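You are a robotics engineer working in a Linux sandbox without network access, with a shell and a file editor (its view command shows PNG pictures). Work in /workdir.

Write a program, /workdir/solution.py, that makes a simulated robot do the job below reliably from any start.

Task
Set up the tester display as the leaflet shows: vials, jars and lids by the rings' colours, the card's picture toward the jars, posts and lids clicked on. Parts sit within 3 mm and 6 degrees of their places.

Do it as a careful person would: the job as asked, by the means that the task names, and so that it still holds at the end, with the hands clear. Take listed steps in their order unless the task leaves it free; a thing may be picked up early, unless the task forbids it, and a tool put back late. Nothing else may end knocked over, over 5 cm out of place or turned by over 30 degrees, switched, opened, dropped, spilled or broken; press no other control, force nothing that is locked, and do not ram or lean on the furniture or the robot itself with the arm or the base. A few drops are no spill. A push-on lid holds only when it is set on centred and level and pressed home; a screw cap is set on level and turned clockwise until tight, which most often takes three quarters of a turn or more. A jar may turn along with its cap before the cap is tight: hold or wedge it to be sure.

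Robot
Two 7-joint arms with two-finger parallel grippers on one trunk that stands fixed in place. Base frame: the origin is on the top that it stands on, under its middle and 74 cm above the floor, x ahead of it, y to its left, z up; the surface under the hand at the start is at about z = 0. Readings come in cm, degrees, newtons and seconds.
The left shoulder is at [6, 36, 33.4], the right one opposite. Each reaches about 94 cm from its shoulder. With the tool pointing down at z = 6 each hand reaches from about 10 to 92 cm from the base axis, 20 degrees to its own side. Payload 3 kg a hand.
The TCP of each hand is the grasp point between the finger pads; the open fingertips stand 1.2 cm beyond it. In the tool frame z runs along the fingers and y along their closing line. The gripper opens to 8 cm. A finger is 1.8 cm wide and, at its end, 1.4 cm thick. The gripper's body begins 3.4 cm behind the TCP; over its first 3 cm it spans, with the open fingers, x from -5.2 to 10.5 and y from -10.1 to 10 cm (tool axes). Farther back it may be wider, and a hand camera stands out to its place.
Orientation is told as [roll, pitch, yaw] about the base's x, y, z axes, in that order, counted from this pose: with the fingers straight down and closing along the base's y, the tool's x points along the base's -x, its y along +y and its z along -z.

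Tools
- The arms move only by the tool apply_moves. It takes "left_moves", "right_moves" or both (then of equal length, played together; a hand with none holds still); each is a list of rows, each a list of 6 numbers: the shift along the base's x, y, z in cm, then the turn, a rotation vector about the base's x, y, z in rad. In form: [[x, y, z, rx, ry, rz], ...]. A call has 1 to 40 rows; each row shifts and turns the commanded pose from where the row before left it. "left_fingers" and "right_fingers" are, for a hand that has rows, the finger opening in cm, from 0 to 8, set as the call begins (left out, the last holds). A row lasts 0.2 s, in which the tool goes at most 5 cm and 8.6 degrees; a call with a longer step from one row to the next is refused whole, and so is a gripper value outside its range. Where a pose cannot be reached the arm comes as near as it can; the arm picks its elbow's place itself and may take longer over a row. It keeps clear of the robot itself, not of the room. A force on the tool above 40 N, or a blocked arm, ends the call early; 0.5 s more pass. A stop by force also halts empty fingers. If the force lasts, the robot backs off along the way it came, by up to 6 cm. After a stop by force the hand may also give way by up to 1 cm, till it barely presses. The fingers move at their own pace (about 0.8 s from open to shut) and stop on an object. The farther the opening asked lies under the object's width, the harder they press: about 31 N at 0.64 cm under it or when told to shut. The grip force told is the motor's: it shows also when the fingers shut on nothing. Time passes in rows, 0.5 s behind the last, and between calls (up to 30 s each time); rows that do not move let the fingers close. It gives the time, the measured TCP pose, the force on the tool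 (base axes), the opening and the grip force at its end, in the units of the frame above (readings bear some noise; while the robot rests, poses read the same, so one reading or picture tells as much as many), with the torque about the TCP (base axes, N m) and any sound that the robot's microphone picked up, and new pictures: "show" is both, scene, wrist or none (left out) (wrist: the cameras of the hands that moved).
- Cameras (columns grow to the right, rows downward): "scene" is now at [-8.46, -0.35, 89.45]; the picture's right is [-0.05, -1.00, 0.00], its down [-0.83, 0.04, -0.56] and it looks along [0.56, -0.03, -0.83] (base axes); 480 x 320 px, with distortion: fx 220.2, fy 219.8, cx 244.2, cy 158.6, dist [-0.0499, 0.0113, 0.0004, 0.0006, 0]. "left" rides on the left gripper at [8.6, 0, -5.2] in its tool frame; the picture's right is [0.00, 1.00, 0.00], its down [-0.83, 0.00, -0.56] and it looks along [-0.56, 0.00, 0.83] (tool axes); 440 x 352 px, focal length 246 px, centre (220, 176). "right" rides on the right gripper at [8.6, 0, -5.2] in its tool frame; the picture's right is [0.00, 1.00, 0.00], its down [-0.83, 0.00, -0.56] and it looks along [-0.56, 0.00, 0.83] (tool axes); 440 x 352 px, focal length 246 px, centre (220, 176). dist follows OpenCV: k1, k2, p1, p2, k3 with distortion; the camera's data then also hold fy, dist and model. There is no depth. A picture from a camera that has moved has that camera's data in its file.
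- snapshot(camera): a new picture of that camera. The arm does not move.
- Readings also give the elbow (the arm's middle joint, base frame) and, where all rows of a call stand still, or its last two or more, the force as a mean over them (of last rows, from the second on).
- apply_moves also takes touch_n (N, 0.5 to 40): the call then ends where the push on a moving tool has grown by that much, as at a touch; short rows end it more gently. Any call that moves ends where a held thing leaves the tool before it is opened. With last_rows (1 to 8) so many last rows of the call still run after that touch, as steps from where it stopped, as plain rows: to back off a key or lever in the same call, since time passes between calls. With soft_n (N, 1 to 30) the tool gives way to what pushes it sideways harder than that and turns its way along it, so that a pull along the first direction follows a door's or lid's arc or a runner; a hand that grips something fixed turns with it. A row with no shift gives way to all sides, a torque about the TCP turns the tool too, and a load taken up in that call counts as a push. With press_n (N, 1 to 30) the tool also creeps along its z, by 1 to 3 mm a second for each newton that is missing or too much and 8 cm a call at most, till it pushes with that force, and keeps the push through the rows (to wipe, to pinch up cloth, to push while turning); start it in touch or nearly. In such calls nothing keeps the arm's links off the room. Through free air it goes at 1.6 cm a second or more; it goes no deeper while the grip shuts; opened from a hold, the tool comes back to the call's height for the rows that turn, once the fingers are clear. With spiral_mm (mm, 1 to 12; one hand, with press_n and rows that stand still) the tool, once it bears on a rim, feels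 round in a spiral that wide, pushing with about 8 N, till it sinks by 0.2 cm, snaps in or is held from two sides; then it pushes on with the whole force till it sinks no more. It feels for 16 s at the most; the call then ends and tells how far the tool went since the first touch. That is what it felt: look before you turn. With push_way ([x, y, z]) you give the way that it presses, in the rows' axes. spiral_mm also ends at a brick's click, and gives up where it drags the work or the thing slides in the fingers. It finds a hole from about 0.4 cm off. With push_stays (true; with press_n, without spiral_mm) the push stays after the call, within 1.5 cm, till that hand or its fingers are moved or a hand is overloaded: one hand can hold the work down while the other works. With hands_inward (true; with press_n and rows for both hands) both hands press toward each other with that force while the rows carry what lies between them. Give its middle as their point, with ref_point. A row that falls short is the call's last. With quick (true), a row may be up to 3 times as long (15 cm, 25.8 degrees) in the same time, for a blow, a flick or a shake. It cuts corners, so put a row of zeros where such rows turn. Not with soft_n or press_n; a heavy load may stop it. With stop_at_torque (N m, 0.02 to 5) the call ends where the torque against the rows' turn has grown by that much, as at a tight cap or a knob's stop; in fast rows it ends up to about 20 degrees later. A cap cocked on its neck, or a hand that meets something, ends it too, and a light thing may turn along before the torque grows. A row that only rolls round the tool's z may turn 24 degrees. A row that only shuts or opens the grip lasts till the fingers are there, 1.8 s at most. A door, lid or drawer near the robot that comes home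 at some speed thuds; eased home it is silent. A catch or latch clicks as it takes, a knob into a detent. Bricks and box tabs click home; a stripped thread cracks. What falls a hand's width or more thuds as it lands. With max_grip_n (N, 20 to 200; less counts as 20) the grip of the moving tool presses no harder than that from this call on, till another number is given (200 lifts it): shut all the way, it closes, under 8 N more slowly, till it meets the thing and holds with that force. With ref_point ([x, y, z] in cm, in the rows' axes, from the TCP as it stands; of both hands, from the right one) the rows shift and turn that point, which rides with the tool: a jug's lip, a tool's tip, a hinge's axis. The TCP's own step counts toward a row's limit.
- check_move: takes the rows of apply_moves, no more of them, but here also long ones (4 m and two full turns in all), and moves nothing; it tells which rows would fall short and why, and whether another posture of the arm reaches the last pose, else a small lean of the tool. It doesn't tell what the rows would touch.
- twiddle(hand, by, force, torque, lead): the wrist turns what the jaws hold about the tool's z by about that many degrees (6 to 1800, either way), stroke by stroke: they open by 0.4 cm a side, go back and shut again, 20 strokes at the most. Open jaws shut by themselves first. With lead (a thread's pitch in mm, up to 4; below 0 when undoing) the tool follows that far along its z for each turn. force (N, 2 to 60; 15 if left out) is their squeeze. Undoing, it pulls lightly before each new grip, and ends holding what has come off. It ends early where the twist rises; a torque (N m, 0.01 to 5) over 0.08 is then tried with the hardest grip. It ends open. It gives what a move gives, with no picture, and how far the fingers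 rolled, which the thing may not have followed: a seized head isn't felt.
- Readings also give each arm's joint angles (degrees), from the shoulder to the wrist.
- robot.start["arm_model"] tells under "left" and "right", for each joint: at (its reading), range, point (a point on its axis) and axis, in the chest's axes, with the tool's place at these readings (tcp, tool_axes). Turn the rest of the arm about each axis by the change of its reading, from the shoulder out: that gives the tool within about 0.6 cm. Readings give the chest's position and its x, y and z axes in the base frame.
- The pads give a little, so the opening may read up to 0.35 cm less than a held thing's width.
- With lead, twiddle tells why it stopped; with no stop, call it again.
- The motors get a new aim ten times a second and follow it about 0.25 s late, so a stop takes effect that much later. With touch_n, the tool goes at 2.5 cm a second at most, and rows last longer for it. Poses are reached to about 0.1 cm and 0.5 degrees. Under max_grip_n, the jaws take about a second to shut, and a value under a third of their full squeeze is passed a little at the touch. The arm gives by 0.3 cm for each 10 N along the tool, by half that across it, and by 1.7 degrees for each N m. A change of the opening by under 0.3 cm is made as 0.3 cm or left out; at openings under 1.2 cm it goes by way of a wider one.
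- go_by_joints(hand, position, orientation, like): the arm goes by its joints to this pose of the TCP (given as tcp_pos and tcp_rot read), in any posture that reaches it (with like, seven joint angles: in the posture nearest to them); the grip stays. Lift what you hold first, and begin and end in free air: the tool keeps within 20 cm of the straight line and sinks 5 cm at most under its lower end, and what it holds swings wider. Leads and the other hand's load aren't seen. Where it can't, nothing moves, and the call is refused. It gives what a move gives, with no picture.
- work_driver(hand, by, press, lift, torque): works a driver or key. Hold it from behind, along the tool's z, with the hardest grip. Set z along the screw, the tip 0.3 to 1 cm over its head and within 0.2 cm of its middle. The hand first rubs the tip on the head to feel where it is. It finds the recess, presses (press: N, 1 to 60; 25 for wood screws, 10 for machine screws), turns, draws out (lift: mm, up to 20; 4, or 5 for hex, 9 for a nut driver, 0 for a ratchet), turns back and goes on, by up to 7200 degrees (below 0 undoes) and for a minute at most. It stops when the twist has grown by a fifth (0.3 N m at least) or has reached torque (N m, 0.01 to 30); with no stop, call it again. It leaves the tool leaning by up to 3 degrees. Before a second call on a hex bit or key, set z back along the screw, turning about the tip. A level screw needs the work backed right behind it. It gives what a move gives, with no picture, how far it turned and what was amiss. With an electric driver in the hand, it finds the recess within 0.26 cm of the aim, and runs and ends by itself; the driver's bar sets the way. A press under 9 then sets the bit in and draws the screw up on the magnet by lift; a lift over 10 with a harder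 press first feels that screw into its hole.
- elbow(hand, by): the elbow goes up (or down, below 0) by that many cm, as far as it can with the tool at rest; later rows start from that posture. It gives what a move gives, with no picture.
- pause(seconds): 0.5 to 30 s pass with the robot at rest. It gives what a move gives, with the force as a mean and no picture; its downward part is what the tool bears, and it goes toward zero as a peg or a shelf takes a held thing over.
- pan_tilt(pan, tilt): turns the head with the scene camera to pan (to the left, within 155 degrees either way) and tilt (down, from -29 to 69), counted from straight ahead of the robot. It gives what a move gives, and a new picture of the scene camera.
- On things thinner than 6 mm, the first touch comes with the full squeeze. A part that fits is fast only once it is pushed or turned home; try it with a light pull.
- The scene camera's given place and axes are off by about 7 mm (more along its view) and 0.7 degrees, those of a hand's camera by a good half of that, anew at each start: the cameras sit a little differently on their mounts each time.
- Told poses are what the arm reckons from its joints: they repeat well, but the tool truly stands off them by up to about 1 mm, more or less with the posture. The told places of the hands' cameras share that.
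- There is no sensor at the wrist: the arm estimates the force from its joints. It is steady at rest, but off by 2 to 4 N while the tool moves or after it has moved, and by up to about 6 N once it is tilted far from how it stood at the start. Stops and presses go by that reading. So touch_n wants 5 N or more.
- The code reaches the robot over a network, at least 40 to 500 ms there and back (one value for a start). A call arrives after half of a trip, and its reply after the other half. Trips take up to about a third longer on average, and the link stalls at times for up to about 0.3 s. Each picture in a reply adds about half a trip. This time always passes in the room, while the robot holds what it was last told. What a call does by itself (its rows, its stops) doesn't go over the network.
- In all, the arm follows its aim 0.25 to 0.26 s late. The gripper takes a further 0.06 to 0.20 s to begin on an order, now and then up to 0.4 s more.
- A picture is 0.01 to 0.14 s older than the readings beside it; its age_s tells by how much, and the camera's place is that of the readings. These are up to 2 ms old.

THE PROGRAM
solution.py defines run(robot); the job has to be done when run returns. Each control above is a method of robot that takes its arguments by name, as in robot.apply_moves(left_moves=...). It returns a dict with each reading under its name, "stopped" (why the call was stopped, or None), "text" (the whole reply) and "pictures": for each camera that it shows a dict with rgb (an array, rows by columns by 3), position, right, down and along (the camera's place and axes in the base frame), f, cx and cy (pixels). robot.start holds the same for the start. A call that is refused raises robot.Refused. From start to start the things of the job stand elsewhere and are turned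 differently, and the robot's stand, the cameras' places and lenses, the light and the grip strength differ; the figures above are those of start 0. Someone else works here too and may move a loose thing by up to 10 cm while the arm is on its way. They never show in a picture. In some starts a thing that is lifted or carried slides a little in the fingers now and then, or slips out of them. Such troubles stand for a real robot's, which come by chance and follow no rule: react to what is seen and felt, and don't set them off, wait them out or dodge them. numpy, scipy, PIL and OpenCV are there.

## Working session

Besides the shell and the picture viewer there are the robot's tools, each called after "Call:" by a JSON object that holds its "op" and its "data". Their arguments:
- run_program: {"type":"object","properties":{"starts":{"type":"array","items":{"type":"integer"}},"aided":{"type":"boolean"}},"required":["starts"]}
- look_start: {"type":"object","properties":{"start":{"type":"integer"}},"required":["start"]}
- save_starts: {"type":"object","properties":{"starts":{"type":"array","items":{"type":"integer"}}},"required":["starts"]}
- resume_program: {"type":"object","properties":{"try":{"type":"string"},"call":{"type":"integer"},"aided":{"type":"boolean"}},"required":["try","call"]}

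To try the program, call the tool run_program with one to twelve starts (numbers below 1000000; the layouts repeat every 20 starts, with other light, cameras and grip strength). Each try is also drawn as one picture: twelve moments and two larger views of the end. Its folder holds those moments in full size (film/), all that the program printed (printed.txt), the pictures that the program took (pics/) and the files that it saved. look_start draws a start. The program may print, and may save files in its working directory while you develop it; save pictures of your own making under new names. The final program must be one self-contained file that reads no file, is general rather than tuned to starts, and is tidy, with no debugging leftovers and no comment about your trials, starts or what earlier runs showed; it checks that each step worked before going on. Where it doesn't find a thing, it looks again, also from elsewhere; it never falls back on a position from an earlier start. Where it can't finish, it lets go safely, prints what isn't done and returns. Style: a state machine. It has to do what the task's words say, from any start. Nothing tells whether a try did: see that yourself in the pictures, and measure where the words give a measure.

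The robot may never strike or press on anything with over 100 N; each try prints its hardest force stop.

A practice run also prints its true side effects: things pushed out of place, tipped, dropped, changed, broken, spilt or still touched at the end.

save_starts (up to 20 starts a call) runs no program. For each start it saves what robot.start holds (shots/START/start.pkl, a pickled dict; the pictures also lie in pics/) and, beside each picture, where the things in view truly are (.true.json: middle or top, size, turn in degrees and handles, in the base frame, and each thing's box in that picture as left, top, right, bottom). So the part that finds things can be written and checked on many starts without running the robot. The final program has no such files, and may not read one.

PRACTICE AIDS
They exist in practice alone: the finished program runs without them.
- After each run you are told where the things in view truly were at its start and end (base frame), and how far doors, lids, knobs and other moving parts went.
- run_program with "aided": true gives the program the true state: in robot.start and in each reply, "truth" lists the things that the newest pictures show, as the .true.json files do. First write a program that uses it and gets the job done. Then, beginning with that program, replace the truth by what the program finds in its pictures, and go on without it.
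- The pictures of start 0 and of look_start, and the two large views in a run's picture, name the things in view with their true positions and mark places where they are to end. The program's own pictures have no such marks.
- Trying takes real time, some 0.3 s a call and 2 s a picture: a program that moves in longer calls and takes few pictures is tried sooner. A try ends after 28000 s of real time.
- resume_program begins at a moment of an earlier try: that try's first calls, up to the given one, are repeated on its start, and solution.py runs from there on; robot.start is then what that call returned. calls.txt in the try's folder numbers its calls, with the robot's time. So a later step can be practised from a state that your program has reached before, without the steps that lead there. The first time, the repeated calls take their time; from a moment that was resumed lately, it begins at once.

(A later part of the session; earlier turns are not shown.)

```bash
cd /workdir/dev; cat p7_job.py
```

```text
# -------------------------------------------------------------------------------------- job

MOST_TRIES = 10                     # troubles with one part before it is given up
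HOVERS = (2.5, 0.9)                 # a held part is measured this far above its seat's rim


class Job:
    """The state machine: each state is a method that returns the next one."""

    def __init__(self, robot):
        self.robot = robot
        self.arms = [Arm(robot, name) for name in ("left", "right")]
        self.arms[1].other, self.arms[0].other = self.arms
        self.arm = self.world = self.part = self.plan = None
        self.goal = None            # the tool's pose with the part in its seat
        self.stopover = None        # where the part is set down first, if it cannot go straight to its seat
        self.origin = None          # the poses of the tool and the part when that was taken
        self.setbacks = self.fumbles = 0        # troubles in all, and since the part was taken
        self.ready = self.inspected = False

    def run(self):
        state = self.survey_table
        while state:
            try:
                state = state()
            except (Trouble, self.robot.Refused) as trouble:
                print(f"{state.__name__} ({self.part or 'table'}): {trouble}")
                self.setbacks += 1
                state = self.recover if self.setbacks < 60 else self.finish if state != self.finish else None

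    # Helpers

    def use(self, arm):
        for other in self.arms:
            if other is not arm:
                other.park()
        self.arm = arm

    def scene_view(self):
        self.use(None)
        picture = self.robot.snapshot(camera="scene")["pictures"]["scene"]
        rgb = np.asarray(picture["rgb"])
        return View(picture, white_balance(rgb[len(rgb) // 3:, rgb.shape[1] // 4:-rgb.shape[1] // 4]))

    def go_to_look(self, point, distance, lean, headings, arms=None):
        """Brings a hand's camera to where it sees a point; tells whether any can get there."""
        choice = plan_look(self.world, arms or self.arms, point, distance, lean, headings)
        if choice:
            self.use(choice[0])
            self.arm.fly(choice[1])
            self.arm.glide(choice[1], fingers=8)
        return bool(choice)

    def go_to_look_down(self, point, wanted):
        """As `go_to_look`, from high up and with a heading near the wanted one."""
        return self.go_to_look(point, 38, -18, [(abs(wrap(heading - wanted)) / 180, heading) for heading in range(-180, 180, 30)])

    def holds_part(self):
        return self.arm.gap > 0.5 * self.plan.grip.width

    def take_hold(self, pose):
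        """Notes that the fingers have shut on the part at a pose. They centre it and square it up between them."""
        arm, planned = self.arm, inverse(self.plan.grip.pose)
        off, swing = twist_between(planned, inverse(arm.pose) @ pose), 0.4 if tilt_of(pose) < 0.1 else 1.5
        arm.held, arm.hold = self.part, nudged(planned, off * [1, 0, 1, 0, 1, 0])
        self.part.believe(arm.pose @ arm.hold, covariance_of((0.1, 0.05, 0.15, 0.3, swing, 0.3), arm.pose[:3, :3]))

    def check_hold(self):
        if not self.holds_part():
            raise Trouble("it has slipped out of the fingers")

    def plan_for(self, part, arms):
        end = part.seat_pose() if self.stopover is None else self.stopover
        return plan_transfer(self.world, arms, part, part.resting_pose(), end)

    def track_part(self, view):
        """Brings the part's pose up to date, and those of the loose parts around it."""
        self.world.update(view, but=self.part)
        if not self.part.score or not self.world.follow(view, self.part, careful=True):
            self.part.score = 0.0
            raise Trouble("it is not where it was")

    def locate_base(self, view, base):
        """Measures the plinth afresh in a view, then what stands between it and a seat; tells whether any shows."""
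        world = self.world
        if base is world.plinth:
            match = world.match(view, base)
            if match.in_view > 0.15 and match.quality < LIKELY:
                match = world.find(view, base, base.middle, 12.0)
            below = False
        else:
            below = self.locate_base(view, base.base)
            match = world.match(view, base, SEATED if below else STANDING)
        seen = match.in_view > 0.15 and match.quality > LIKELY and np.trace(match.covariance[:2, :2]) < 0.4 ** 2
        if seen:
            world.carry_along(base, match.pose)
        return seen or below

    def locate_held(self, view):
        """Measures how the part sits in the fingers, in which it may have slid or swung."""
        arm, part = self.arm, self.part
        if part.kind == "card":
            return
        shape, others = SHADED_POST if part.kind == "post" else part.shape, self.world.bodies(part)
        doubt = covariance_of((0.3, 0.1, 0.4, 0.6, 4, 0.6), arm.pose[:3, :3])
        match = fit(view, shape, part.pose, doubt, others)
        if match.quality < 0.75:
            starts = [shifted(arm.pose @ pose_of((x, 0, 0), turn("y", swing)) @ inverse(self.plan.grip.pose), -drop * UP)
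                      for x in (0, -0.4, 0.4) for drop in (0, 0.4, 0.9, 1.5, 2.1, 2.7) for swing in (0, -10, 10)]
            matches = [fit(view, shape, pose, doubt, others, (8, 5, 3, 2, 1.5)) for pose in starts]
            moved = max(matches, key=lambda match: match.score)
            match = moved if moved.quality > max(0.68, match.quality + 0.2) else match
        if match.quality > SURE:
            match.pose = shape.nearest_alike(match.pose, part.pose)
            part.observe(match)
            arm.hold = inverse(arm.pose) @ part.pose

    def has_gone_in(self):
        sink = SINKS[self.part.kind]
        return self.part.pose[2, 3] - self.part.seat_pose()[2, 3] < max(0.6 * sink, sink - 0.45)

    def cross_over(self, goal):
        """Takes the hand and its load up and over to above a pose."""
        arm = self.arm
        height = plan_route(arm, goal, self.world.bodies(arm.held))
        for pose in (raised(arm.aim, height), raised(goal, height)):
            if arm.miss(pose) > 0.3:
                arm.glide(pose, step=3.0)
                self.check_hold()

    def let_go(self):
        """Opens the fingers and draws them off the part."""
        arm, part = self.arm, self.arm.held
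        arm.set_fingers(plan_opening(arm, self.plan.grip.width, self.world.bodies(part)))
        arm.held = None
        arm.rise(apply(part.pose, part.shape.skin)[:, 2].max() + 7.0, step=2.0)

    def set_down(self, tool, rest):
        """Sets the held part down on the table or a board, where it comes to the pose `rest`."""
        self.part.tries += 1
        above = shifted(tool, (MOST_SLIDE + 1) * UP)
        self.cross_over(above)
        self.arm.lower(above)
        if not self.arm.touch_down(shifted(tool, -1.0 * UP)):
            raise Trouble("there is nothing under it to stand on")
        self.let_go()
        self.part.believe(rest, LOOSE)
        return self.choose_part

    def look_at_seat(self, view, part):
        """Measures a part that should be in its seat; None if the view does not show it there."""
        match = self.world.match(view, part, covariance_of((0.3, 0.3, 0.2, 2, 2, 3)))
        if part.kind == "card" and shows_picture(view, match.pose) is False:
            match = fit(view, part.shape, match.pose @ upright(0, 0, 0, 180), SEATED, self.world.bodies(part))
        return match if match.quality > LIKELY and match.in_view > 0.35 else None

    # Getting ready

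    def survey_table(self):
        """Finds the plinth and what is in the way, with the head's camera."""
        plinth, leaflet = plinth_shape(COLOURS).core, leaflet_shape()
        for pan, tilt in ((None, None), (0, 56), (20, 52), (-20, 52), (0, 66)):
            if pan is not None:
                self.robot.pan_tilt(pan=pan, tilt=tilt)
            scene = self.scene_view()
            found, stand = best_match(scene, plinth, (45, 0), 45), best_match(scene, leaflet, (25, 0), 45)
            if min(found.score, stand.score) > 0.72:
                break
        if found.score < SURE:
            raise Trouble("the plinth is not in sight")
        fixtures = [(SHOULDER, upright(*arm.shoulder[:2], 0)) for arm in self.arms] + [(NECK, np.eye(4))]
        fixtures += clutter_in(scene, found.pose[:2, 3])
        if stand.score > SURE:
            fixtures.append((leaflet, stand.pose))
        self.world = World(fixtures)
        self.world.plinth.pose, self.world.plinth.score = found.pose, found.score
        return self.calibrate_cameras

    def calibrate_cameras(self):
        """Each hand looks at the plinth from several sides: that gives its camera's true place and the rings' colours."""
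        world, plinth = self.world, self.world.plinth
        for arm in self.arms:
            pictures = []
            for heading, distance, lean in ((0, 34, -12), (110, 26, 0), (-125, 28, -25), (-40, 20, 8)):
                headings = [(abs(off) / 40, heading + off + 30 * self.setbacks) for off in range(-60, 61, 20)]
                if self.go_to_look(plinth.middle, distance, lean, headings, [arm]):
                    pictures.append((arm.picture(), arm.pose))
            if len(pictures) < 3:
                continue
            arm.gains = white_balance(np.hstack([picture["rgb"] for picture, _ in pictures]))
            views = [arm.view(picture) for picture, _ in pictures]
            for view, (_, pose) in zip(views, pictures):
                view.blockers = [(fingers_shape(8), pose)]
            matches = [best_match(view, plinth.shape.core, plinth.middle, 12.0) for view in views]
            seen = [(view, plinth.shape.core.nearest_alike(match.pose, plinth.pose))
                    for view, match in zip(views, matches) if match.score > SURE]
            if len(seen) < 2:
                raise Trouble(f"the {arm.name} camera does not see the plinth")
            poses = [pose for _, pose in seen]
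            if not world.parts:
                flip, colours = read_rings(seen)
                poses = [pose @ upright(0, 0, 0, flip) for pose in poses]
                plinth.shape = plinth_shape(colours)
                world.list_parts(colours)
            arm.mount, plinth.pose = calibrate(views, plinth.shape, poses)
        if not world.parts:
            raise Trouble("no hand gets a look at the plinth")
        self.ready = True
        return self.find_parts

    def find_parts(self):
        """Looks for the missing parts: where they were last seen, then all over the work area."""
        world = self.world

        def spots():
            yield from [part.middle * [1, 1, 0] for part in world.parts if not part.score and part.pose is not None]
            yield from world.places_to_search(self.scene_view())

        for count, spot in enumerate(spots()):
            if self.go_to_look_down(spot, 50 * (count + self.setbacks)):
                view = self.arm.view()
                world.update(view)
                world.scan(view, spot, 27.0)
            enough = CERTAIN if count < 4 and not self.part else SURE
            if all(part.placed or part.score > enough for part in world.parts if part.tries < MOST_TRIES):
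                break
        for part in world.parts:
            part.tries += 0 if part.score else MOST_TRIES // 2
        world.footing += [part.middle[:2] for part in world.parts if part.score > CERTAIN]
        return self.choose_part

    # One part

    def choose_part(self):
        """The next part in the leaflet's order; of equals one that has fallen, else the easiest."""
        self.stopover, due = None, [part for part in self.world.parts if not part.placed]
        if not due:
            return self.inspect_display
        due = [part for part in due if part.kind == due[0].kind and part.tries < MOST_TRIES]
        if not due:
            return self.finish
        for part in due:
            self.part = part
            if not part.score:
                return self.find_parts
            if part.is_seated(part.pose) and (part.clicked or part.kind not in CLICKS):
                return self.verify
        plans = [(self.plan_for(part, self.arms), part) for part in due]
        costs = [plan.cost - 100 * (part.dropped or tilt_of(part.pose) > 45) if plan else 100 + part.tries
                 for plan, part in plans]
        self.part = due[int(np.argmin(costs))]
        fallen_post = self.part.kind == "post" and tilt_of(self.part.pose) > 45
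        return self.size_up if self.part.kind in ("riser", "card") or fallen_post else self.approach

    def size_up(self):
        """Looks at a long part from its side, which shows both its ends, the card's picture and the post's slot."""
        part, world = self.part, self.world
        length = part.pose[:3, 2 if tilt_of(part.pose) > 45 else 0]
        bearing = np.degrees(np.arctan2(length[1], length[0]))
        headings = [(abs(off) / 30 + 0.3 * (side == (90 if part.tries % 2 else -90)), bearing + side + off)
                    for side in (90, -90) for off in range(-45, 46, 15)]
        if not self.go_to_look(part.middle, 27, {"riser": -15, "card": 0, "post": 8}[part.kind], headings):
            raise Trouble("no hand gets a look at it")
        view = self.arm.view()
        world.update(view, but=part)
        if not world.discover(view, part, part.middle, 12.0):
            part.score = 0.0
            raise Trouble("it is not where it was")
        if part.kind == "card":
            facing = shows_picture(view, part.pose)
            if facing is None:
                raise Trouble("its faces are not in view")
            part.pose = part.pose @ upright(0, 0, 0, 0 if facing else 180)
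        return self.approach

    def find_stopover(self):
        """Looks for a bare spot for a part that cannot go straight to its seat, or for a loose one in its way."""
        part, world = self.part, self.world
        middle = (part.middle + 10 * unit(world.plinth.middle - part.middle)) * [1, 1, 0]
        if not self.go_to_look_down(middle, 70 * self.setbacks):
            raise Trouble("no hand gets a look at it")
        view = self.arm.view()
        self.track_part(view)
        if self.plan_for(part, self.arms):
            return self.approach
        beside = [other for other in world.parts if other.score and other.colour and not other.placed and other is not part
                  and np.linalg.norm(other.middle - part.middle) < part.shape.radius + 4.5]
        for thing in [part, *sorted(beside, key=lambda other: np.linalg.norm(other.middle - part.middle))]:
            spots = bare_spots(view, world.footing, middle, 24.0, np.hypot(*np.sort(thing.shape.half)[1:]))
            spots = [spot for spot in spots if thing is part or np.linalg.norm(spot - part.middle) > 12]
            self.stopover = plan_detour(world, self.arms, thing, spots)
            if self.stopover is not None:
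                self.part = thing
                return self.approach
        raise Trouble("no grip is free and in reach")

    def approach(self):
        """Comes down over the part in two stages, looking at each, and follows it if it is being moved."""
        part, world = self.part, self.world
        for stage, above in enumerate((10.0, 2.2, 2.2, 2.2, 2.2)):
            plan = self.plan_for(part, [self.arm] if stage else self.arms)
            if plan is None:
                if not stage and self.stopover is None and part.kind != "card":
                    return self.find_stopover
                raise Trouble("no grip is free and in reach")
            self.use(plan.arm)
            self.plan, arm, expected = plan, plan.arm, part.pose
            pose = raised(plan.pick, apply(part.pose, part.shape.skin)[:, 2].max() + above)
            if not stage:
                backed = shifted(pose, -8 * pose[:3, 2] * [1, 1, 0])        # a camera that leans far looks over the part
                leans_far = (pose @ CAMERA_IN_TOOL)[2, 2] > -0.55
                if leans_far and np.isfinite(stance_cost(arm, backed, hand_shapes(8), world.bodies())):
                    pose = backed
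                arm.fly(pose)
                arm.glide(pose, fingers=8)
            else:
                if arm.miss(raised(pose, arm.pose[2, 3])) > 2.0:
                    height = plan_route(arm, pose, world.bodies())
                    arm.rise(height)
                    arm.glide(raised(pose, height))
                arm.glide(pose, step=1.5, fingers=plan.opening)
            self.track_part(arm.view())
            shift = part.shape.separation(expected, part.pose)
            if shift > 2.5 and part.kind in ("riser", "card"):
                raise Trouble("it has been moved")
            if stage and shift < 0.4:
                return self.grasp
        raise Trouble("it does not stay in place")

    def grasp(self):
        """Goes down round the part, shuts the fingers, lifts it a little and checks that it is held."""
        arm, part, grip = self.arm, self.part, self.plan.grip
        rest = part.shape.nearest_alike(part.resting_pose(), self.plan.pick @ inverse(grip.pose))
        pick = rest @ grip.pose
        if arm.miss(raised(pick, arm.pose[2, 3])) > 0.25:
            arm.glide(raised(pick, arm.aim[2, 3]))
        if arm.touch_down(pick, newtons=9, step=0.5) and arm.pose[2, 3] > pick[2, 3] + 0.6:
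            raise Trouble("the fingers met something on the way down")
        arm.set_fingers(0)
        if not self.holds_part() or abs(arm.gap - grip.width) > 0.45:
            raise Trouble(f"the fingers shut to {arm.gap:.2f} cm, which is not its width")
        if part.kind == "card" and not part.dropped:
            self.world.fixtures.append((holder_shape(), rest))
        self.take_hold(rest)
        self.origin, self.fumbles, part.clicked = (arm.pose, part.pose), 0, False
        arm.glide(shifted(arm.aim, 3.0 * UP), step=1.0)
        self.check_hold()
        return self.carry if self.stopover is None else self.set_aside

    def hand_over(self):
        """Holds out an overturned lid, and has the other hand take it by its top."""
        giver, taker, part = self.arm, self.arm.other, self.part
        tools = plan_hand_over(giver, giver.hold)[1]
        place = plan_place(self.world, taker, part, part.seat_pose(), inverse(TAKING.pose), TAKING.width)[1]
        if tools is None or place is None:
            return self.put_back
        grip = inverse(tools[0] @ giver.hold) @ tools[1]
        giver.fly(tools[0])
        self.check_hold()
        self.locate_held(giver.view())
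        taker.fly(backed_off(part.pose @ grip, 12))
        taker.glide(backed_off(part.pose @ grip, 4), fingers=TAKING.width + 2 * WIDE_PLAY)
        if not taker.touch_down(part.pose @ grip, newtons=9, step=0.5):
            taker.set_fingers(0)
        taken = abs(taker.gap - TAKING.width) < 0.45
        if taken:
            giver.held, self.arm, self.plan.grip = None, taker, TAKING
            self.take_hold(part.shape.nearest_alike(part.pose, taker.pose @ inverse(TAKING.pose)))
            self.origin = place, place @ taker.hold
        self.arm.other.set_fingers(8)
        self.arm.other.glide(backed_off(self.arm.other.pose, 12), step=2.0)
        self.arm.other.park()
        self.check_hold()
        if not taken:
            raise Trouble("the other hand does not get hold of it")
        taker.fly(place)
        self.check_hold()
        return self.carry

    def set_aside(self):
        """Sets the part down at its stopover, where it is easier to take."""
        place = plan_place(self.world, self.arm, self.part, self.stopover, self.arm.hold, self.plan.grip.width)[1]
        return self.put_back if place is None else self.set_down(place, self.stopover)

    def carry(self):
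        """Takes the part to above its seat."""
        arm, part = self.arm, self.part
        if is_overturned(part, arm.hold):
            return self.hand_over
        place = plan_place(self.world, arm, part, part.seat_pose(), arm.hold, self.plan.grip.width)[1]
        if place is None:
            return self.put_back
        self.cross_over(shifted(place, (SINKS[part.kind] + HOVERS[0]) * UP))
        return self.align

    def align(self):
        """Comes down over the seat in stages; at each, one picture measures both the held part and its seat."""
        arm, part, located, tried = self.arm, self.part, False, []
        for _ in range(7):
            view = arm.view()
            self.locate_held(view)
            located |= self.locate_base(view, part.base)
            if not located:
                tried.append(arm.pose)
                peek = plan_peek(self.world, arm, view, tried)
                if peek is None:
                    break
                self.cross_over(peek)
                continue
            self.goal = part.seat_pose() @ inverse(arm.hold)
            high, low = (shifted(self.goal, (SINKS[part.kind] + above) * UP) for above in HOVERS)
            if arm.miss(low) < 0.5:
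                return self.insert
            hover = high if arm.pose[2, 3] > high[2, 3] + 4.0 else low
            if arm.miss(raised(hover, arm.pose[2, 3])) > 1.0:
                if np.isinf(stance_cost(arm, self.goal, hand_shapes(arm.gap), self.world.bodies(part))):
                    return self.carry
                self.cross_over(hover)
            arm.lower(hover)
            self.check_hold()
        raise Trouble("it cannot be brought over its seat" if located else "the display is not seen where it stood")

    def insert(self):
        """Lowers the part until it touches, feels for the seat if it is on the rim, and checks the depth."""
        arm, is_card = self.arm, self.part.kind == "card"
        arm.heard_click = False
        for aside in (0, 0.2, -0.2, 0.4, -0.4) if is_card else (0,):        # a spiral would wedge the card
            goal = shifted(self.goal, aside * self.goal[:3, 1])
            near = shifted(goal, (SINKS[self.part.kind] + 0.45) * UP)
            arm.glide(near)
            lag = 0.7 * (near - arm.pose)[:3, 3] * [1, 1, 0]        # the joints stop a little short of their aim
            arm.glide(shifted(near, lag - 0.15 * UP))
            arm.touch_down(shifted(goal, lag - 0.3 * UP))
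            self.check_hold()
            if self.has_gone_in():
                break
        if not self.has_gone_in() and not is_card:
            arm.press(10, 0.2, spiral_mm=3)
            arm.press(2, 0.6)
            self.check_hold()
        if not self.has_gone_in():
            raise Trouble("it stands on the rim of its seat")
        return self.press if self.part.kind in CLICKS else self.release

    def press(self):
        """Presses a post or lid home, harder each time, until it clicks."""
        arm = self.arm
        for newtons in (11, 17, 22, 27, 30):
            if not arm.heard_click:
                arm.press(newtons, 1.2)
        arm.press(2, 0.8)
        self.part.clicked = arm.heard_click
        if not self.part.clicked:
            raise Trouble("it does not click")
        return self.release

    def release(self):
        self.let_go()
        return self.verify

    def verify(self):
        """Checks in a picture that the part sits where it should, if need be from the display's front."""
        part, front = self.part, yaw_of(self.world.plinth.pose) + 90
        part.placed, part.pose, seen = True, part.seat_pose(), None
        at_hand = part.kind != "card" and self.arm and np.linalg.norm(self.arm.pose[:3, 3] - part.middle) < 15
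        for side in (None, 0, 40, -40)[not at_hand:]:
            if side is not None:
                headings = [(abs(off) / 30, front + side + off) for off in range(-45, 46, 15)]
                if not self.go_to_look(part.middle, 25, -10, headings):
                    continue
            view = self.arm.view()
            match = self.locate_base(view, part.base) and self.look_at_seat(view, part)
            if match and part.kind == "card":
                along = apply(inverse(part.seat_pose()), match.pose[:3, 3])[0]
                if abs(along) > min(0.3, 0.16 + 0.04 * part.tries) and part.is_seated(match.pose @ upright(-along, 0, 0)):
                    part.placed, part.pose = False, part.seat_pose() @ upright(along, 0, 0)
                    return self.centre_card
            if match and part.is_seated(match.pose):
                part.pose, part.dropped = part.base.pose @ part.seat, False
                print(f"{part}: set")
                return self.choose_part
            seen = match or seen
        part.placed, part.dropped, part.score = False, True, 0.0
        if seen:
            part.observe(seen)
        raise Trouble("it does not sit in its place")

    def centre_card(self):
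        """Nothing stops the card sideways: takes it by its top edge and slides it along the slots to the middle."""
        arm, part = self.arm, self.part
        plan = self.plan_for(part, [arm])
        if plan is None:
            raise Trouble("no grip is free and in reach")
        above = shifted(plan.pick, 4 * UP)
        arm.fly(above)
        arm.glide(above, fingers=plan.opening)
        arm.lower(plan.pick)
        arm.set_fingers(0)
        goal = (arm.pose + plan.place - plan.pick)[:3, 3]
        for _ in range(2):
            arm.glide(shifted(arm.aim, goal - arm.pose[:3, 3]))
        arm.set_fingers(plan.opening)
        arm.rise(above[2, 3], step=2.0)
        part.pose, part.tries = part.seat_pose(), part.tries + 1
        return self.choose_part

    # When something goes wrong, and the end

    def recover(self):
        """Clears the hand and begins the step anew, unless the part is still held."""
        if not self.ready:
            return self.survey_table if self.setbacks < 4 else self.finish
        arm, part = self.arm, self.part
        if part:
            part.tries += 1
            part.shunned += (arm.pose,) if arm else ()
        if arm and arm.held:
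            arm.play(STILL)
            if self.holds_part():
                self.fumbles += 1
                return self.draw_back
            arm.held, part.dropped, part.score, part.shunned = None, True, 0.0, ()
        if arm and not arm.parked:
            arm.set_fingers(arm.gap + CLOSE_PLAY)
            arm.rise(FLYING_HEIGHT, step=2.0)
        return self.choose_part

    def draw_back(self):
        """Lifts the held part clear and looks again; after a second trouble it is set down, to be taken anew."""
        arm = self.arm
        if self.fumbles > 5:
            arm.touch_down(raised(arm.pose, 0.0))
            self.let_go()
            return self.choose_part
        arm.rise(PARTS_HEIGHT, step=1.0)
        view = arm.view()
        self.locate_held(view)
        self.locate_base(view, self.part.base)
        return self.carry if self.fumbles < 2 and self.stopover is None else self.put_back

    def put_back(self):
        """Sets the held part down where it was taken from."""
        return self.set_down(*self.origin)

    def inspect_display(self):
        """Looks the display over from the front; a part on top that no view bears out is verified anew."""
        world, self.part = self.world, None
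        if self.inspected:
            return self.finish
        self.inspected, bases = True, [part.base for part in world.parts if part.placed]
        doubtful = [part for part in world.parts if part.placed and part not in bases and part.kind != "post"]
        for side in (20, -20):
            headings = [(abs(off) / 30, yaw_of(world.plinth.pose) + 90 + side + off) for off in range(-45, 46, 15)]
            if doubtful and self.go_to_look(apply(world.plinth.pose, (0, 0, 6)), 30, 0, headings):
                view = self.arm.view()
                if self.locate_base(view, world.plinth):
                    matches = [self.look_at_seat(view, part) for part in doubtful]
                    doubtful = [part for part, match in zip(doubtful, matches) if not (match and part.is_seated(match.pose))]
        for part in doubtful:
            part.placed = False
        return self.choose_part

    def finish(self):
        if self.arm and self.arm.held:
            self.put_back()
        self.use(None)
        undone = [str(part) for part in self.world.parts if not part.placed] if self.ready else ["everything"]
        print(f"Not done: {', '.join(undone)}" if undone else "The display is set up.")


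def run(robot):
    Job(robot).run()
```

```bash
cd /workdir/dev; cat p6_plan.py; cat p2_parts.py
```

```text
# --------------------------------------------------------------------------------- planning


@dataclass(frozen=True)
class Grip:
    """Where the TCP is in the part's frame, how the hand is turned there, and the width it spans."""
    z: float
    width: float
    x: float = 0.0
    heading: float = 0.0
    lean: float = 0.0
    aside: float = 0.0      # how far the TCP is off the part's axis, toward the side that the hand leans to
    cost: float = 0.0

    @property
    def pose(self):
        leaning = pose_of((-np.sign(self.lean) * self.aside, 0, 0), tool_axes(0, self.lean))
        return upright(self.x, 0, self.z, self.heading) @ leaning


def lying_grips(heights, width, aside, heading=0, leans=(48, -70, 43, -76, 55, 90, -90)):
    """Grips for a part that lies: from the side of its top, or else from straight above."""
    return [Grip(z, width, 0, heading, lean, aside, 1.0 + 0.1 * rank + 0.2 * place)
            for place, z in enumerate(heights) for rank, lean in enumerate(leans)]


GRIPS = {
    "post": [Grip(6.0, 1.8), Grip(6.0, 2.6, heading=90, cost=0.4), Grip(6.4, 1.8, lean=15, cost=0.6),
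             *(Grip(6.2, 1.8, lean=lean, cost=0.8) for lean in both_ways(30)),
             *lying_grips([6.0], 1.8, 0.35), *lying_grips([6.0], 2.6, 0.72, heading=90)],
    "riser": [Grip(2.8, 4.4), *(Grip(4.3, 2.94, x, heading=90, cost=1.5) for x in both_ways(2.9)),
              *(Grip(4.45, 2.94, x, heading=90, lean=lean, cost=4.0) for x in both_ways(2.9) for lean in both_ways(20))],
    "card": [Grip(7.2, 0.4), Grip(7.2, 0.4, heading=180)],
    "vial": [Grip(3.6, 2.2, lean=10), Grip(5.6, 1.44, lean=10, cost=0.6), Grip(3.9, 2.2, lean=-38, cost=0.9),
             *lying_grips([3.3, 4.0], 2.2, 0.55)],
    "jar": [Grip(2.35, 3.74, lean=8), Grip(2.45, 3.74, lean=16, cost=0.4), Grip(2.35, 3.74, cost=0.4),
            *lying_grips([2.6], 3.74, 0.6, leans=(-60, 33)), *lying_grips([1.4], 3.74, 0.6, leans=(90, -90, 120, -120))],
    "lid": [Grip(1.5, 3.76, lean=8), Grip(1.6, 3.76, lean=16, cost=0.4), Grip(1.45, 3.76, cost=0.4),
            Grip(-0.2, 3.76, lean=188), Grip(-0.3, 3.76, lean=196, cost=0.4), Grip(-0.15, 3.76, lean=180, cost=0.4),
            *(Grip(0.1, 3.76, lean=lean, aside=0.5, cost=1.0) for lean in (-150, 150, -135, 135)),
            *lying_grips([1.7], 3.76, 0.3, leans=(33, -55)), *lying_grips([0.9], 3.76, 0.6, leans=(90, -90))]}
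SINKS = {"post": 0.93, "riser": 1.15, "card": 1.8, "vial": 1.2, "jar": 0.77, "lid": 0.7}    # how deep each goes in
CLICKS = ("post", "lid")
WIDE_PLAY, CLOSE_PLAY = 1.3, 0.6    # by how much the fingers open beyond a part's width
MEETING = (54.0, 0.0, 38.0)         # where a lid passes from hand to hand
TAKING = Grip(1.5, 3.76)            # and how it is taken there
MOST_SLIDE = 3.5                    # how far a part can slide in the fingers and still be held


@dataclass
class Plan:
    arm: Arm
    grip: Grip
    opening: float
    pick: np.ndarray        # tool poses
    place: np.ndarray
    cost: float


def clearance(shapes, tool, bodies, enough=2.0):
    """The least gap between shapes that ride on the tool and the bodies."""
    return min([enough] + [gap_between(shape, tool @ hold, *body, enough) for shape, hold in shapes for body in bodies])


def hand_shapes(opening):
    return [(HAND_BODY, np.eye(4)), (fingers_shape(opening), np.eye(4))]


def stance_cost(arm, tool, hand, bodies):
    """How awkward it is to have the hand at a pose: inf if it touches something or is out of reach."""
    lowest = [apply(tool, shape.skin)[:, 2].min() for shape, _ in hand]
    if lowest[0] < BOARD_TOP + 0.2 or lowest[1] < 0.05:
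        return np.inf
    postures = [arm.solve(shifted(tool, lift * UP)) for lift in (0, 8)]
    if any(joints is None for joints in postures):
        return np.inf
    gap = clearance(hand, tool, bodies)
    elbow, wrist = arm.forward(postures[0])[2][[3, 5]]
    forearm = np.linspace(elbow, wrist, 6)
    gap = min([gap] + [shape.distance(apply(inverse(pose), forearm)) - 7.5 for shape, pose in bodies if shape.radius > 15])
    if gap < 0.15:
        return np.inf
    return 1.5 * max(0.0, 1.3 - gap) ** 2 + max(0.0, 1 - min(map(arm.leeway, postures)) / 25) ** 2


def cheapest(options, cost_of, limit=np.inf):
    """Of (least cost, option) pairs, the one whose full cost is lowest and under the limit."""
    best = limit, None
    for least, option in sorted(options, key=lambda entry: entry[0]):
        if least >= best[0] - 0.02:
            break
        cost = least + cost_of(option)
        if cost < best[0]:
            best = cost, option
    return best


def shyness(thing, tool):
    """The cost of going about a step in the same way as when it went wrong."""
    return sum(1.5 * ramp(abs(wrap(heading_of(tool) - heading_of(old))), 60, 10)
               for old in thing.shunned if np.linalg.norm((tool - old)[:2, 3]) < 12)


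def tools_for(thing, pose, hold):
    """The tool poses that put a thing at a pose, or at one that looks the same, with the hand above it."""
    tools = [pose @ upright(0, 0, 0, spin) @ inverse(hold) for spin in range(0, 360, thing.shape.symmetry or 15)]
    return [tool for tool in tools if abs(tool[2, 1]) < 0.45 and tool[2, 2] < -0.2]


def is_overturned(thing, hold):
    return thing.kind == "lid" and hold[2, 2] > 0


def plan_hand_over(giver, hold):
    """The cost, and the tool poses at which one hand holds out a lid and the other takes it by its top."""
    lid, hand = pose_of(MEETING, turn("x", 90 * np.sign(giver.shoulder[1]))), hand_shapes(TAKING.width + WIDE_PLAY)
    options = [(0, (lid @ upright(0, 0, 0, spin) @ inverse(hold), lid @ upright(0, 0, 0, spin + across) @ TAKING.pose))
               for spin in range(45, 360, 90) for across in (90, -90)]
    return cheapest(options, lambda tools: stance_cost(giver, tools[0], hand, [])
                    + stance_cost(giver.other, tools[1], hand, [(shape, tools[0]) for shape, _ in hand]))


def plan_place(world, arm, thing, end, hold, width):
    """The cost and the tool pose for setting a thing down at a pose; the camera best looks from the display's front."""
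    if is_overturned(thing, hold):
        cost, tools = plan_hand_over(arm, hold)
        return cost, tools and tools[0]
    front, hand, bodies = yaw_of(world.plinth.pose) + 90, hand_shapes(width + CLOSE_PLAY), world.bodies(thing)
    options = [(0.3 * abs(wrap(heading_of(tool) - front)) / 90 * (not thing.shape.symmetry)
                + 5 * abs(tool[2, 1]) + shyness(thing, tool), tool) for tool in tools_for(thing, end, hold)]
    return cheapest(options, lambda tool: stance_cost(arm, tool, hand, bodies))


def plan_pick(world, arm, thing, start, grip, place, limit):
    """The cost, and the tool pose and opening, for taking a thing with little turning of the wrist till `place`."""
    wrist, sense, middle = arm.solve(place)[6], np.sign(arm.axes[6, 2]), arm.limits[6].mean()
    hands, bodies = {play: hand_shapes(grip.width + play) for play in (WIDE_PLAY, CLOSE_PLAY)}, world.bodies(thing)
    options = []
    for tool in tools_for(thing, start, inverse(grip.pose)):
        angle = wrist + sense * (arm.bearing_of(place) - heading_of(place) + heading_of(tool) - arm.bearing_of(tool))
        cost = 0.4 * abs(wrap(angle - middle) + middle - wrist) / 180 + 2 * abs(tool[2, 1]) + shyness(thing, tool)
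        options += [(cost + 2.0 * (play == CLOSE_PLAY), (tool, play)) for play in hands]
    return cheapest(options, lambda option: stance_cost(arm, option[0], hands[option[1]], bodies), limit)


def plan_transfer(world, arms, thing, start, end, places=None):
    """The best hand and grip for taking a thing from one pose to another, or None.

    `places` keeps the ways of setting it down for further calls with the same end.
    """
    best, places = None, {} if places is None else places
    for grip in GRIPS[thing.kind]:
        for arm in sorted(arms, key=lambda arm: np.linalg.norm(arm.shoulder - start[:3, 3])):
            least, limit = grip.cost + np.linalg.norm(arm.shoulder - start[:3, 3]) / 100, best.cost if best else np.inf
            if least >= limit or not tools_for(thing, start, inverse(grip.pose)):
                continue
            if (arm, grip) not in places:
                places[arm, grip] = plan_place(world, arm, thing, end, inverse(grip.pose), grip.width)
            place_cost, place = places[arm, grip]
            if place is not None:
                pick_cost, pick = plan_pick(world, arm, thing, start, grip, place, limit - least - place_cost)
                if pick is not None:
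                    best = Plan(arm, grip, grip.width + pick[1], pick[0], place, least + place_cost + pick_cost)
    return best


def plan_detour(world, arms, thing, spots):
    """A pose at one of the spots, stood up if need be, from which a thing can go on to its seat; or None."""
    rest, bodies, places = thing.resting_pose(), world.bodies(thing), {}
    lies = tilt_of(rest) > 45
    settling = np.radians(wrap(tilt_of(rest), 90)) * unit(np.cross(rest[:3, 2], UP))
    settled = pose_of(axes=nudged(rest, [0, 0, 0, *settling])[:3, :3])
    settled = shifted(settled, -np.append(apply(settled, thing.shape.middle)[:2], apply(settled, thing.shape.skin)[:, 2].min()))

    def awkwardness(spot):
        room = min([9.0] + [shape.distance(apply(inverse(pose), spot[None])) for shape, pose in bodies])
        return np.linalg.norm(spot - thing.middle) / 10 - room

    def first_leg(pose):
        plan = plan_transfer(world, arms, thing, rest, pose)
        return plan.cost / 4 if plan else np.inf

    tried, best = [], (np.inf, None)
    for spot in sorted(spots, key=awkwardness):
        if len(tried) < 12 and best[0] > 2.0 and all(np.linalg.norm(spot - other) > 5 for other in tried):
            tried.append(spot)
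            poses = [upright(*spot, yaw) @ stance for stance in ([np.eye(4), settled] if lies else [settled])
                     for yaw in (range(0, 360, 30) if thing.shape.symmetry or lies else [0])]
            onward = [(plan_transfer(world, arms, thing, pose, thing.seat_pose(), places), pose) for pose in poses
                      if clearance([(thing.shape, np.eye(4))], pose, bodies) > 1.0]
            better = cheapest([(plan.cost, pose) for plan, pose in onward if plan], first_leg, best[0])
            best = best if better[1] is None else better
    return best[1]


def plan_look(world, arms, point, distance, lean, headings):
    """The hand and tool pose from which a camera sees a point, given (cost, heading) pairs."""
    options = []
    for cost, heading in headings:
        for more in (0, 15, 30):
            axes = tool_axes(heading, lean + more)
            tool = pose_of(point - axes @ apply(CAMERA_IN_TOOL, (0, -0.08 * distance, distance)), axes)
            options += [(cost + more / 10 + np.linalg.norm(arm.shoulder - point) / 50, (arm, tool)) for arm in arms]
    hand, bodies = hand_shapes(8), world.bodies()
    return cheapest(options, lambda option: 3 * stance_cost(*option, hand, bodies))[1]


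def plan_peek(world, arm, view, tried):
    """A tool pose near the first one tried from which the camera should see the plinth past the held part; or None."""
    plinth, hand, bodies = world.plinth, hand_shapes(arm.gap), world.bodies(world.plinth, arm.held)

    def cost_of(tool):
        ahead = copy(view)
        ahead.pose = tool @ inverse(arm.pose) @ view.pose
        in_hand = [(fingers_shape(arm.gap), tool), (arm.held.shape, tool @ arm.hold)]
        in_view = visible_outline(ahead, plinth.shape, plinth.pose, in_hand + bodies)[1]
        return stance_cost(arm, tool, hand, bodies) + 10 * max(0.0, 0.5 - in_view)

    tools = [shifted(tried[0], turn("z", heading_of(tried[0])) @ step) for step in product((0, -9, 9), (0, -9, 9), (0, 8))]
    return cheapest([(np.linalg.norm(tool[:3, 3] - arm.pose[:3, 3]) / 20, tool) for tool in tools
                     if all(np.linalg.norm(tool[:3, 3] - old[:3, 3]) > 4 for old in tried)], cost_of)[1]


def plan_opening(arm, width, bodies):
    """The widest opening for which the fingers have room where they are."""
    openings = width + CLOSE_PLAY + 0.5 * np.arange(5)
    room = np.minimum.accumulate([clearance(hand_shapes(opening)[1:], arm.pose, bodies, 0.55) for opening in openings])
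    return openings[room > room[0] - 0.05][-1]


def plan_route(arm, goal, bodies):
    """The lowest height at which the hand and its load, even if that slides, can cross to above a goal."""
    load = [(arm.held.shape, shifted(arm.hold, (0, 0, slide))) for slide in (0, MOST_SLIDE) if arm.held]
    shapes = hand_shapes(arm.gap) + load
    height, bodies = max(arm.pose[2, 3], goal[2, 3]), [body for body in bodies if body[0] not in (SHOULDER, NECK)]
    for tool in arm.line(arm.pose, goal, 2.0, 8.0):
        hangs = tool[2, 3] - min(apply(tool @ hold, shape.skin)[:, 2].min() for shape, hold in shapes)
        height = max(height, hangs + BOARD_TOP + 2.0)
        while height < FLYING_HEIGHT and clearance(shapes, raised(tool, height), bodies, 1.5) < 1.5:
            height += 1.0
    return height


# ------------------------------------------------------------------------ the kit and the hand

COLOURS = ("pink", "teal", "orange", "purple")
BOARD_TOP = 0.6                     # the parts stand on the table or on boards this thick
PLINTH_TOP, RISER_TOP, SLOT_FLOOR, JAR_SHOULDER = 1.4, 2.8, 6.2, 2.4
COLUMNS = (-8.7, -2.9, 2.9, 8.7)    # rings and collars, along the plinth
RING_ROW, RISER_ROW, POST_ROW, POST_SPAN = -5.5, 1.4, 7.1, 7.0


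def both_ways(half):
    return -half, half


def plinth_shape(ring_colours):
    solids = [Box("white", both_ways(12.2), both_ways(8.8), (0.4, PLINTH_TOP - 0.02))]
    for x, colour in zip(COLUMNS, ring_colours):
        solids += [Tube(colour, 2.25, z, bore, (x, RING_ROW)) for z, bore in (((PLINTH_TOP, 2.03), 1.99), ((2.03, 2.17), 2.16))]
    for side in (-1, 1):
        solids.append(Tube("steel", 0.37, (PLINTH_TOP, 2.55), at=(side * 5.8, RISER_ROW)))
        for offset in (-0.6, 0.6):
            solids.append(Tube("steel", 0.22, (PLINTH_TOP, 2.33), at=(side * POST_SPAN + offset, POST_ROW)))
    return Shape(solids)


def post_shape(slot="shade", top="grey"):
    """A bar with a slot across its upper end, wider at the mouth."""
    solids = [Box("grey", both_ways(1.3), both_ways(0.9), (0, SLOT_FLOOR - 0.01)),
              Box(slot, both_ways(1.295), both_ways(0.245), (SLOT_FLOOR - 0.02, SLOT_FLOOR))]
    for side in (-1, 1):
        for paint, half, inner, outer, z in (("grey", 1.3, 0.25, 0.9, (SLOT_FLOOR - 0.02, 7.74)),
                                             ("grey", 1.3, 0.41, 0.9, (7.73, 7.995)),
                                             (slot, 1.295, 0.245, 0.41, (SLOT_FLOOR, 7.75)),
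                                             (top, 1.295, 0.413, 0.897, (7.99, 8.0))):
            solids.append(Box(paint, both_ways(half), sorted((side * inner, side * outer)), z))
    return Shape(solids, 180)


SHADED_POST = post_shape("black", "black")      # as it looks under the hand that holds it


def riser_shape():
    collars = [Tube("white", 1.47, (RISER_TOP, 4.0), bore=1.24, at=(x, 0)) for x in COLUMNS]
    return Shape([Box("wood", both_ways(10.8), both_ways(2.2), (0, RISER_TOP)), *collars], 180)


def card_shape():
    """The picture is on the side of -y; the back is plain."""
    return Shape([Box("white", both_ways(10.0), (-0.19, 0.2), (0, 8.4)),
                  Box("print", both_ways(9.99), (-0.2, -0.18), (2.4, 8.39)),
                  Box("pale", both_ways(9.99), (-0.2, -0.18), (0.005, 2.4))])


RIMS = {    # thin white lines on top of a part, as (x, y, weight); a negative weight marks where a line must have ended
    "riser": np.array([(x + 1.35 * np.cos(angle), 1.35 * np.sin(angle), 1) for x in COLUMNS for angle in np.arange(0, 6.2, 0.2)]),
    "card": np.array([(x, 0, 1 if abs(x) < 10 else -1) for x in spread(13.0, 0.2)])}


def holder_shape():
    return Shape([Box("wood", both_ways(5.0), both_ways(1.0), (0, 1.0))])


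def vial_shape(colour):
    return Shape([Tube(colour, 1.1, (0, 1.7)), Tube("white", 1.12, (1.7, 3.58)), Tube(colour, 1.1, (3.58, 4.0)),
                  Tube(colour, 0.95, (4.0, 4.25)), Tube(colour, 0.75, (4.25, 6.28))], 0)


def jar_shape(colour):
    return Shape([Tube(colour, 1.9, (0, JAR_SHOULDER)), Tube(colour, 1.52, (JAR_SHOULDER, 3.08)),
                  Tube("white", 1.38, (3.08, 3.11))], 0)


def lid_shape(colour):
    return Shape([Tube(colour, 1.9, (0, 1.15), bore=1.6), Tube(colour, 1.83, (0.95, 1.29)), Tube("white", 0.91, (1.29, 1.31)),
                  Tube(f"dark {colour}", 1.61, (0.01, 0.95), bore=1.59)], 0)


def leaflet_shape():
    """The leaflet on its stand, facing -y."""
    sheet = Slanted(Box("white", both_ways(20.8), (0, 30.0), (-0.2, 0)), pose_of(axes=turn("x", 60)))
    return Shape([sheet, Box("white", both_ways(20.8), (0, 19.0), (0, 0.2))])


def fingers_shape(opening):
    solids = []
    for side in (-1, 1):
        for paint, half, inner, outer, z in (("black", 0.9, 0.0, 1.4, (-0.8, 1.2)), ("steel", 0.95, 0.3, 2.0, (-1.7, -0.8)),
                                             ("steel", 1.05, 0.9, 2.7, (-3.7, -1.7))):
            y = sorted((side * (opening / 2 + inner), side * (opening / 2 + outer)))
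            solids.append(Box(paint, both_ways(half), y, z))
    return Shape(solids)


HAND_BODY = Shape([
    Box("white", both_ways(2.1), both_ways(10.3), (-7.0, -3.6)),
    Box("white", both_ways(3.1), both_ways(10.3), (-10.5, -7.0)),
    Box("grey", (-5.25, -2.0), both_ways(1.7), (-8.0, -4.2)),
    Box("grey", (7.5, 11.2), both_ways(1.6), (-8.0, -4.2)),
    Box("grey", (2.0, 7.5), both_ways(0.7), (-10.0, -6.4)),
    Tube("white", 9.0, (-15.0, -10.5)),
    Tube("white", 5.5, (-30.0, -15.0))])
SHOULDER = Shape([Tube("white", 9.5, (0, 10.0)), Tube("white", 12.0, (10.0, 43.0))])      # with room to turn
NECK = Shape([Tube("black", 6.5, (0, 28.0)), Tube("black", 5.0, (28.0, 70.0), at=(-5.0, 0))])
CAMERA_IN_TOOL = pose_of((8.6, 0, -5.2), np.array([[0, 1, 0], [-0.828, 0, -0.5608], [-0.5608, 0, 0.828]]).T)
```

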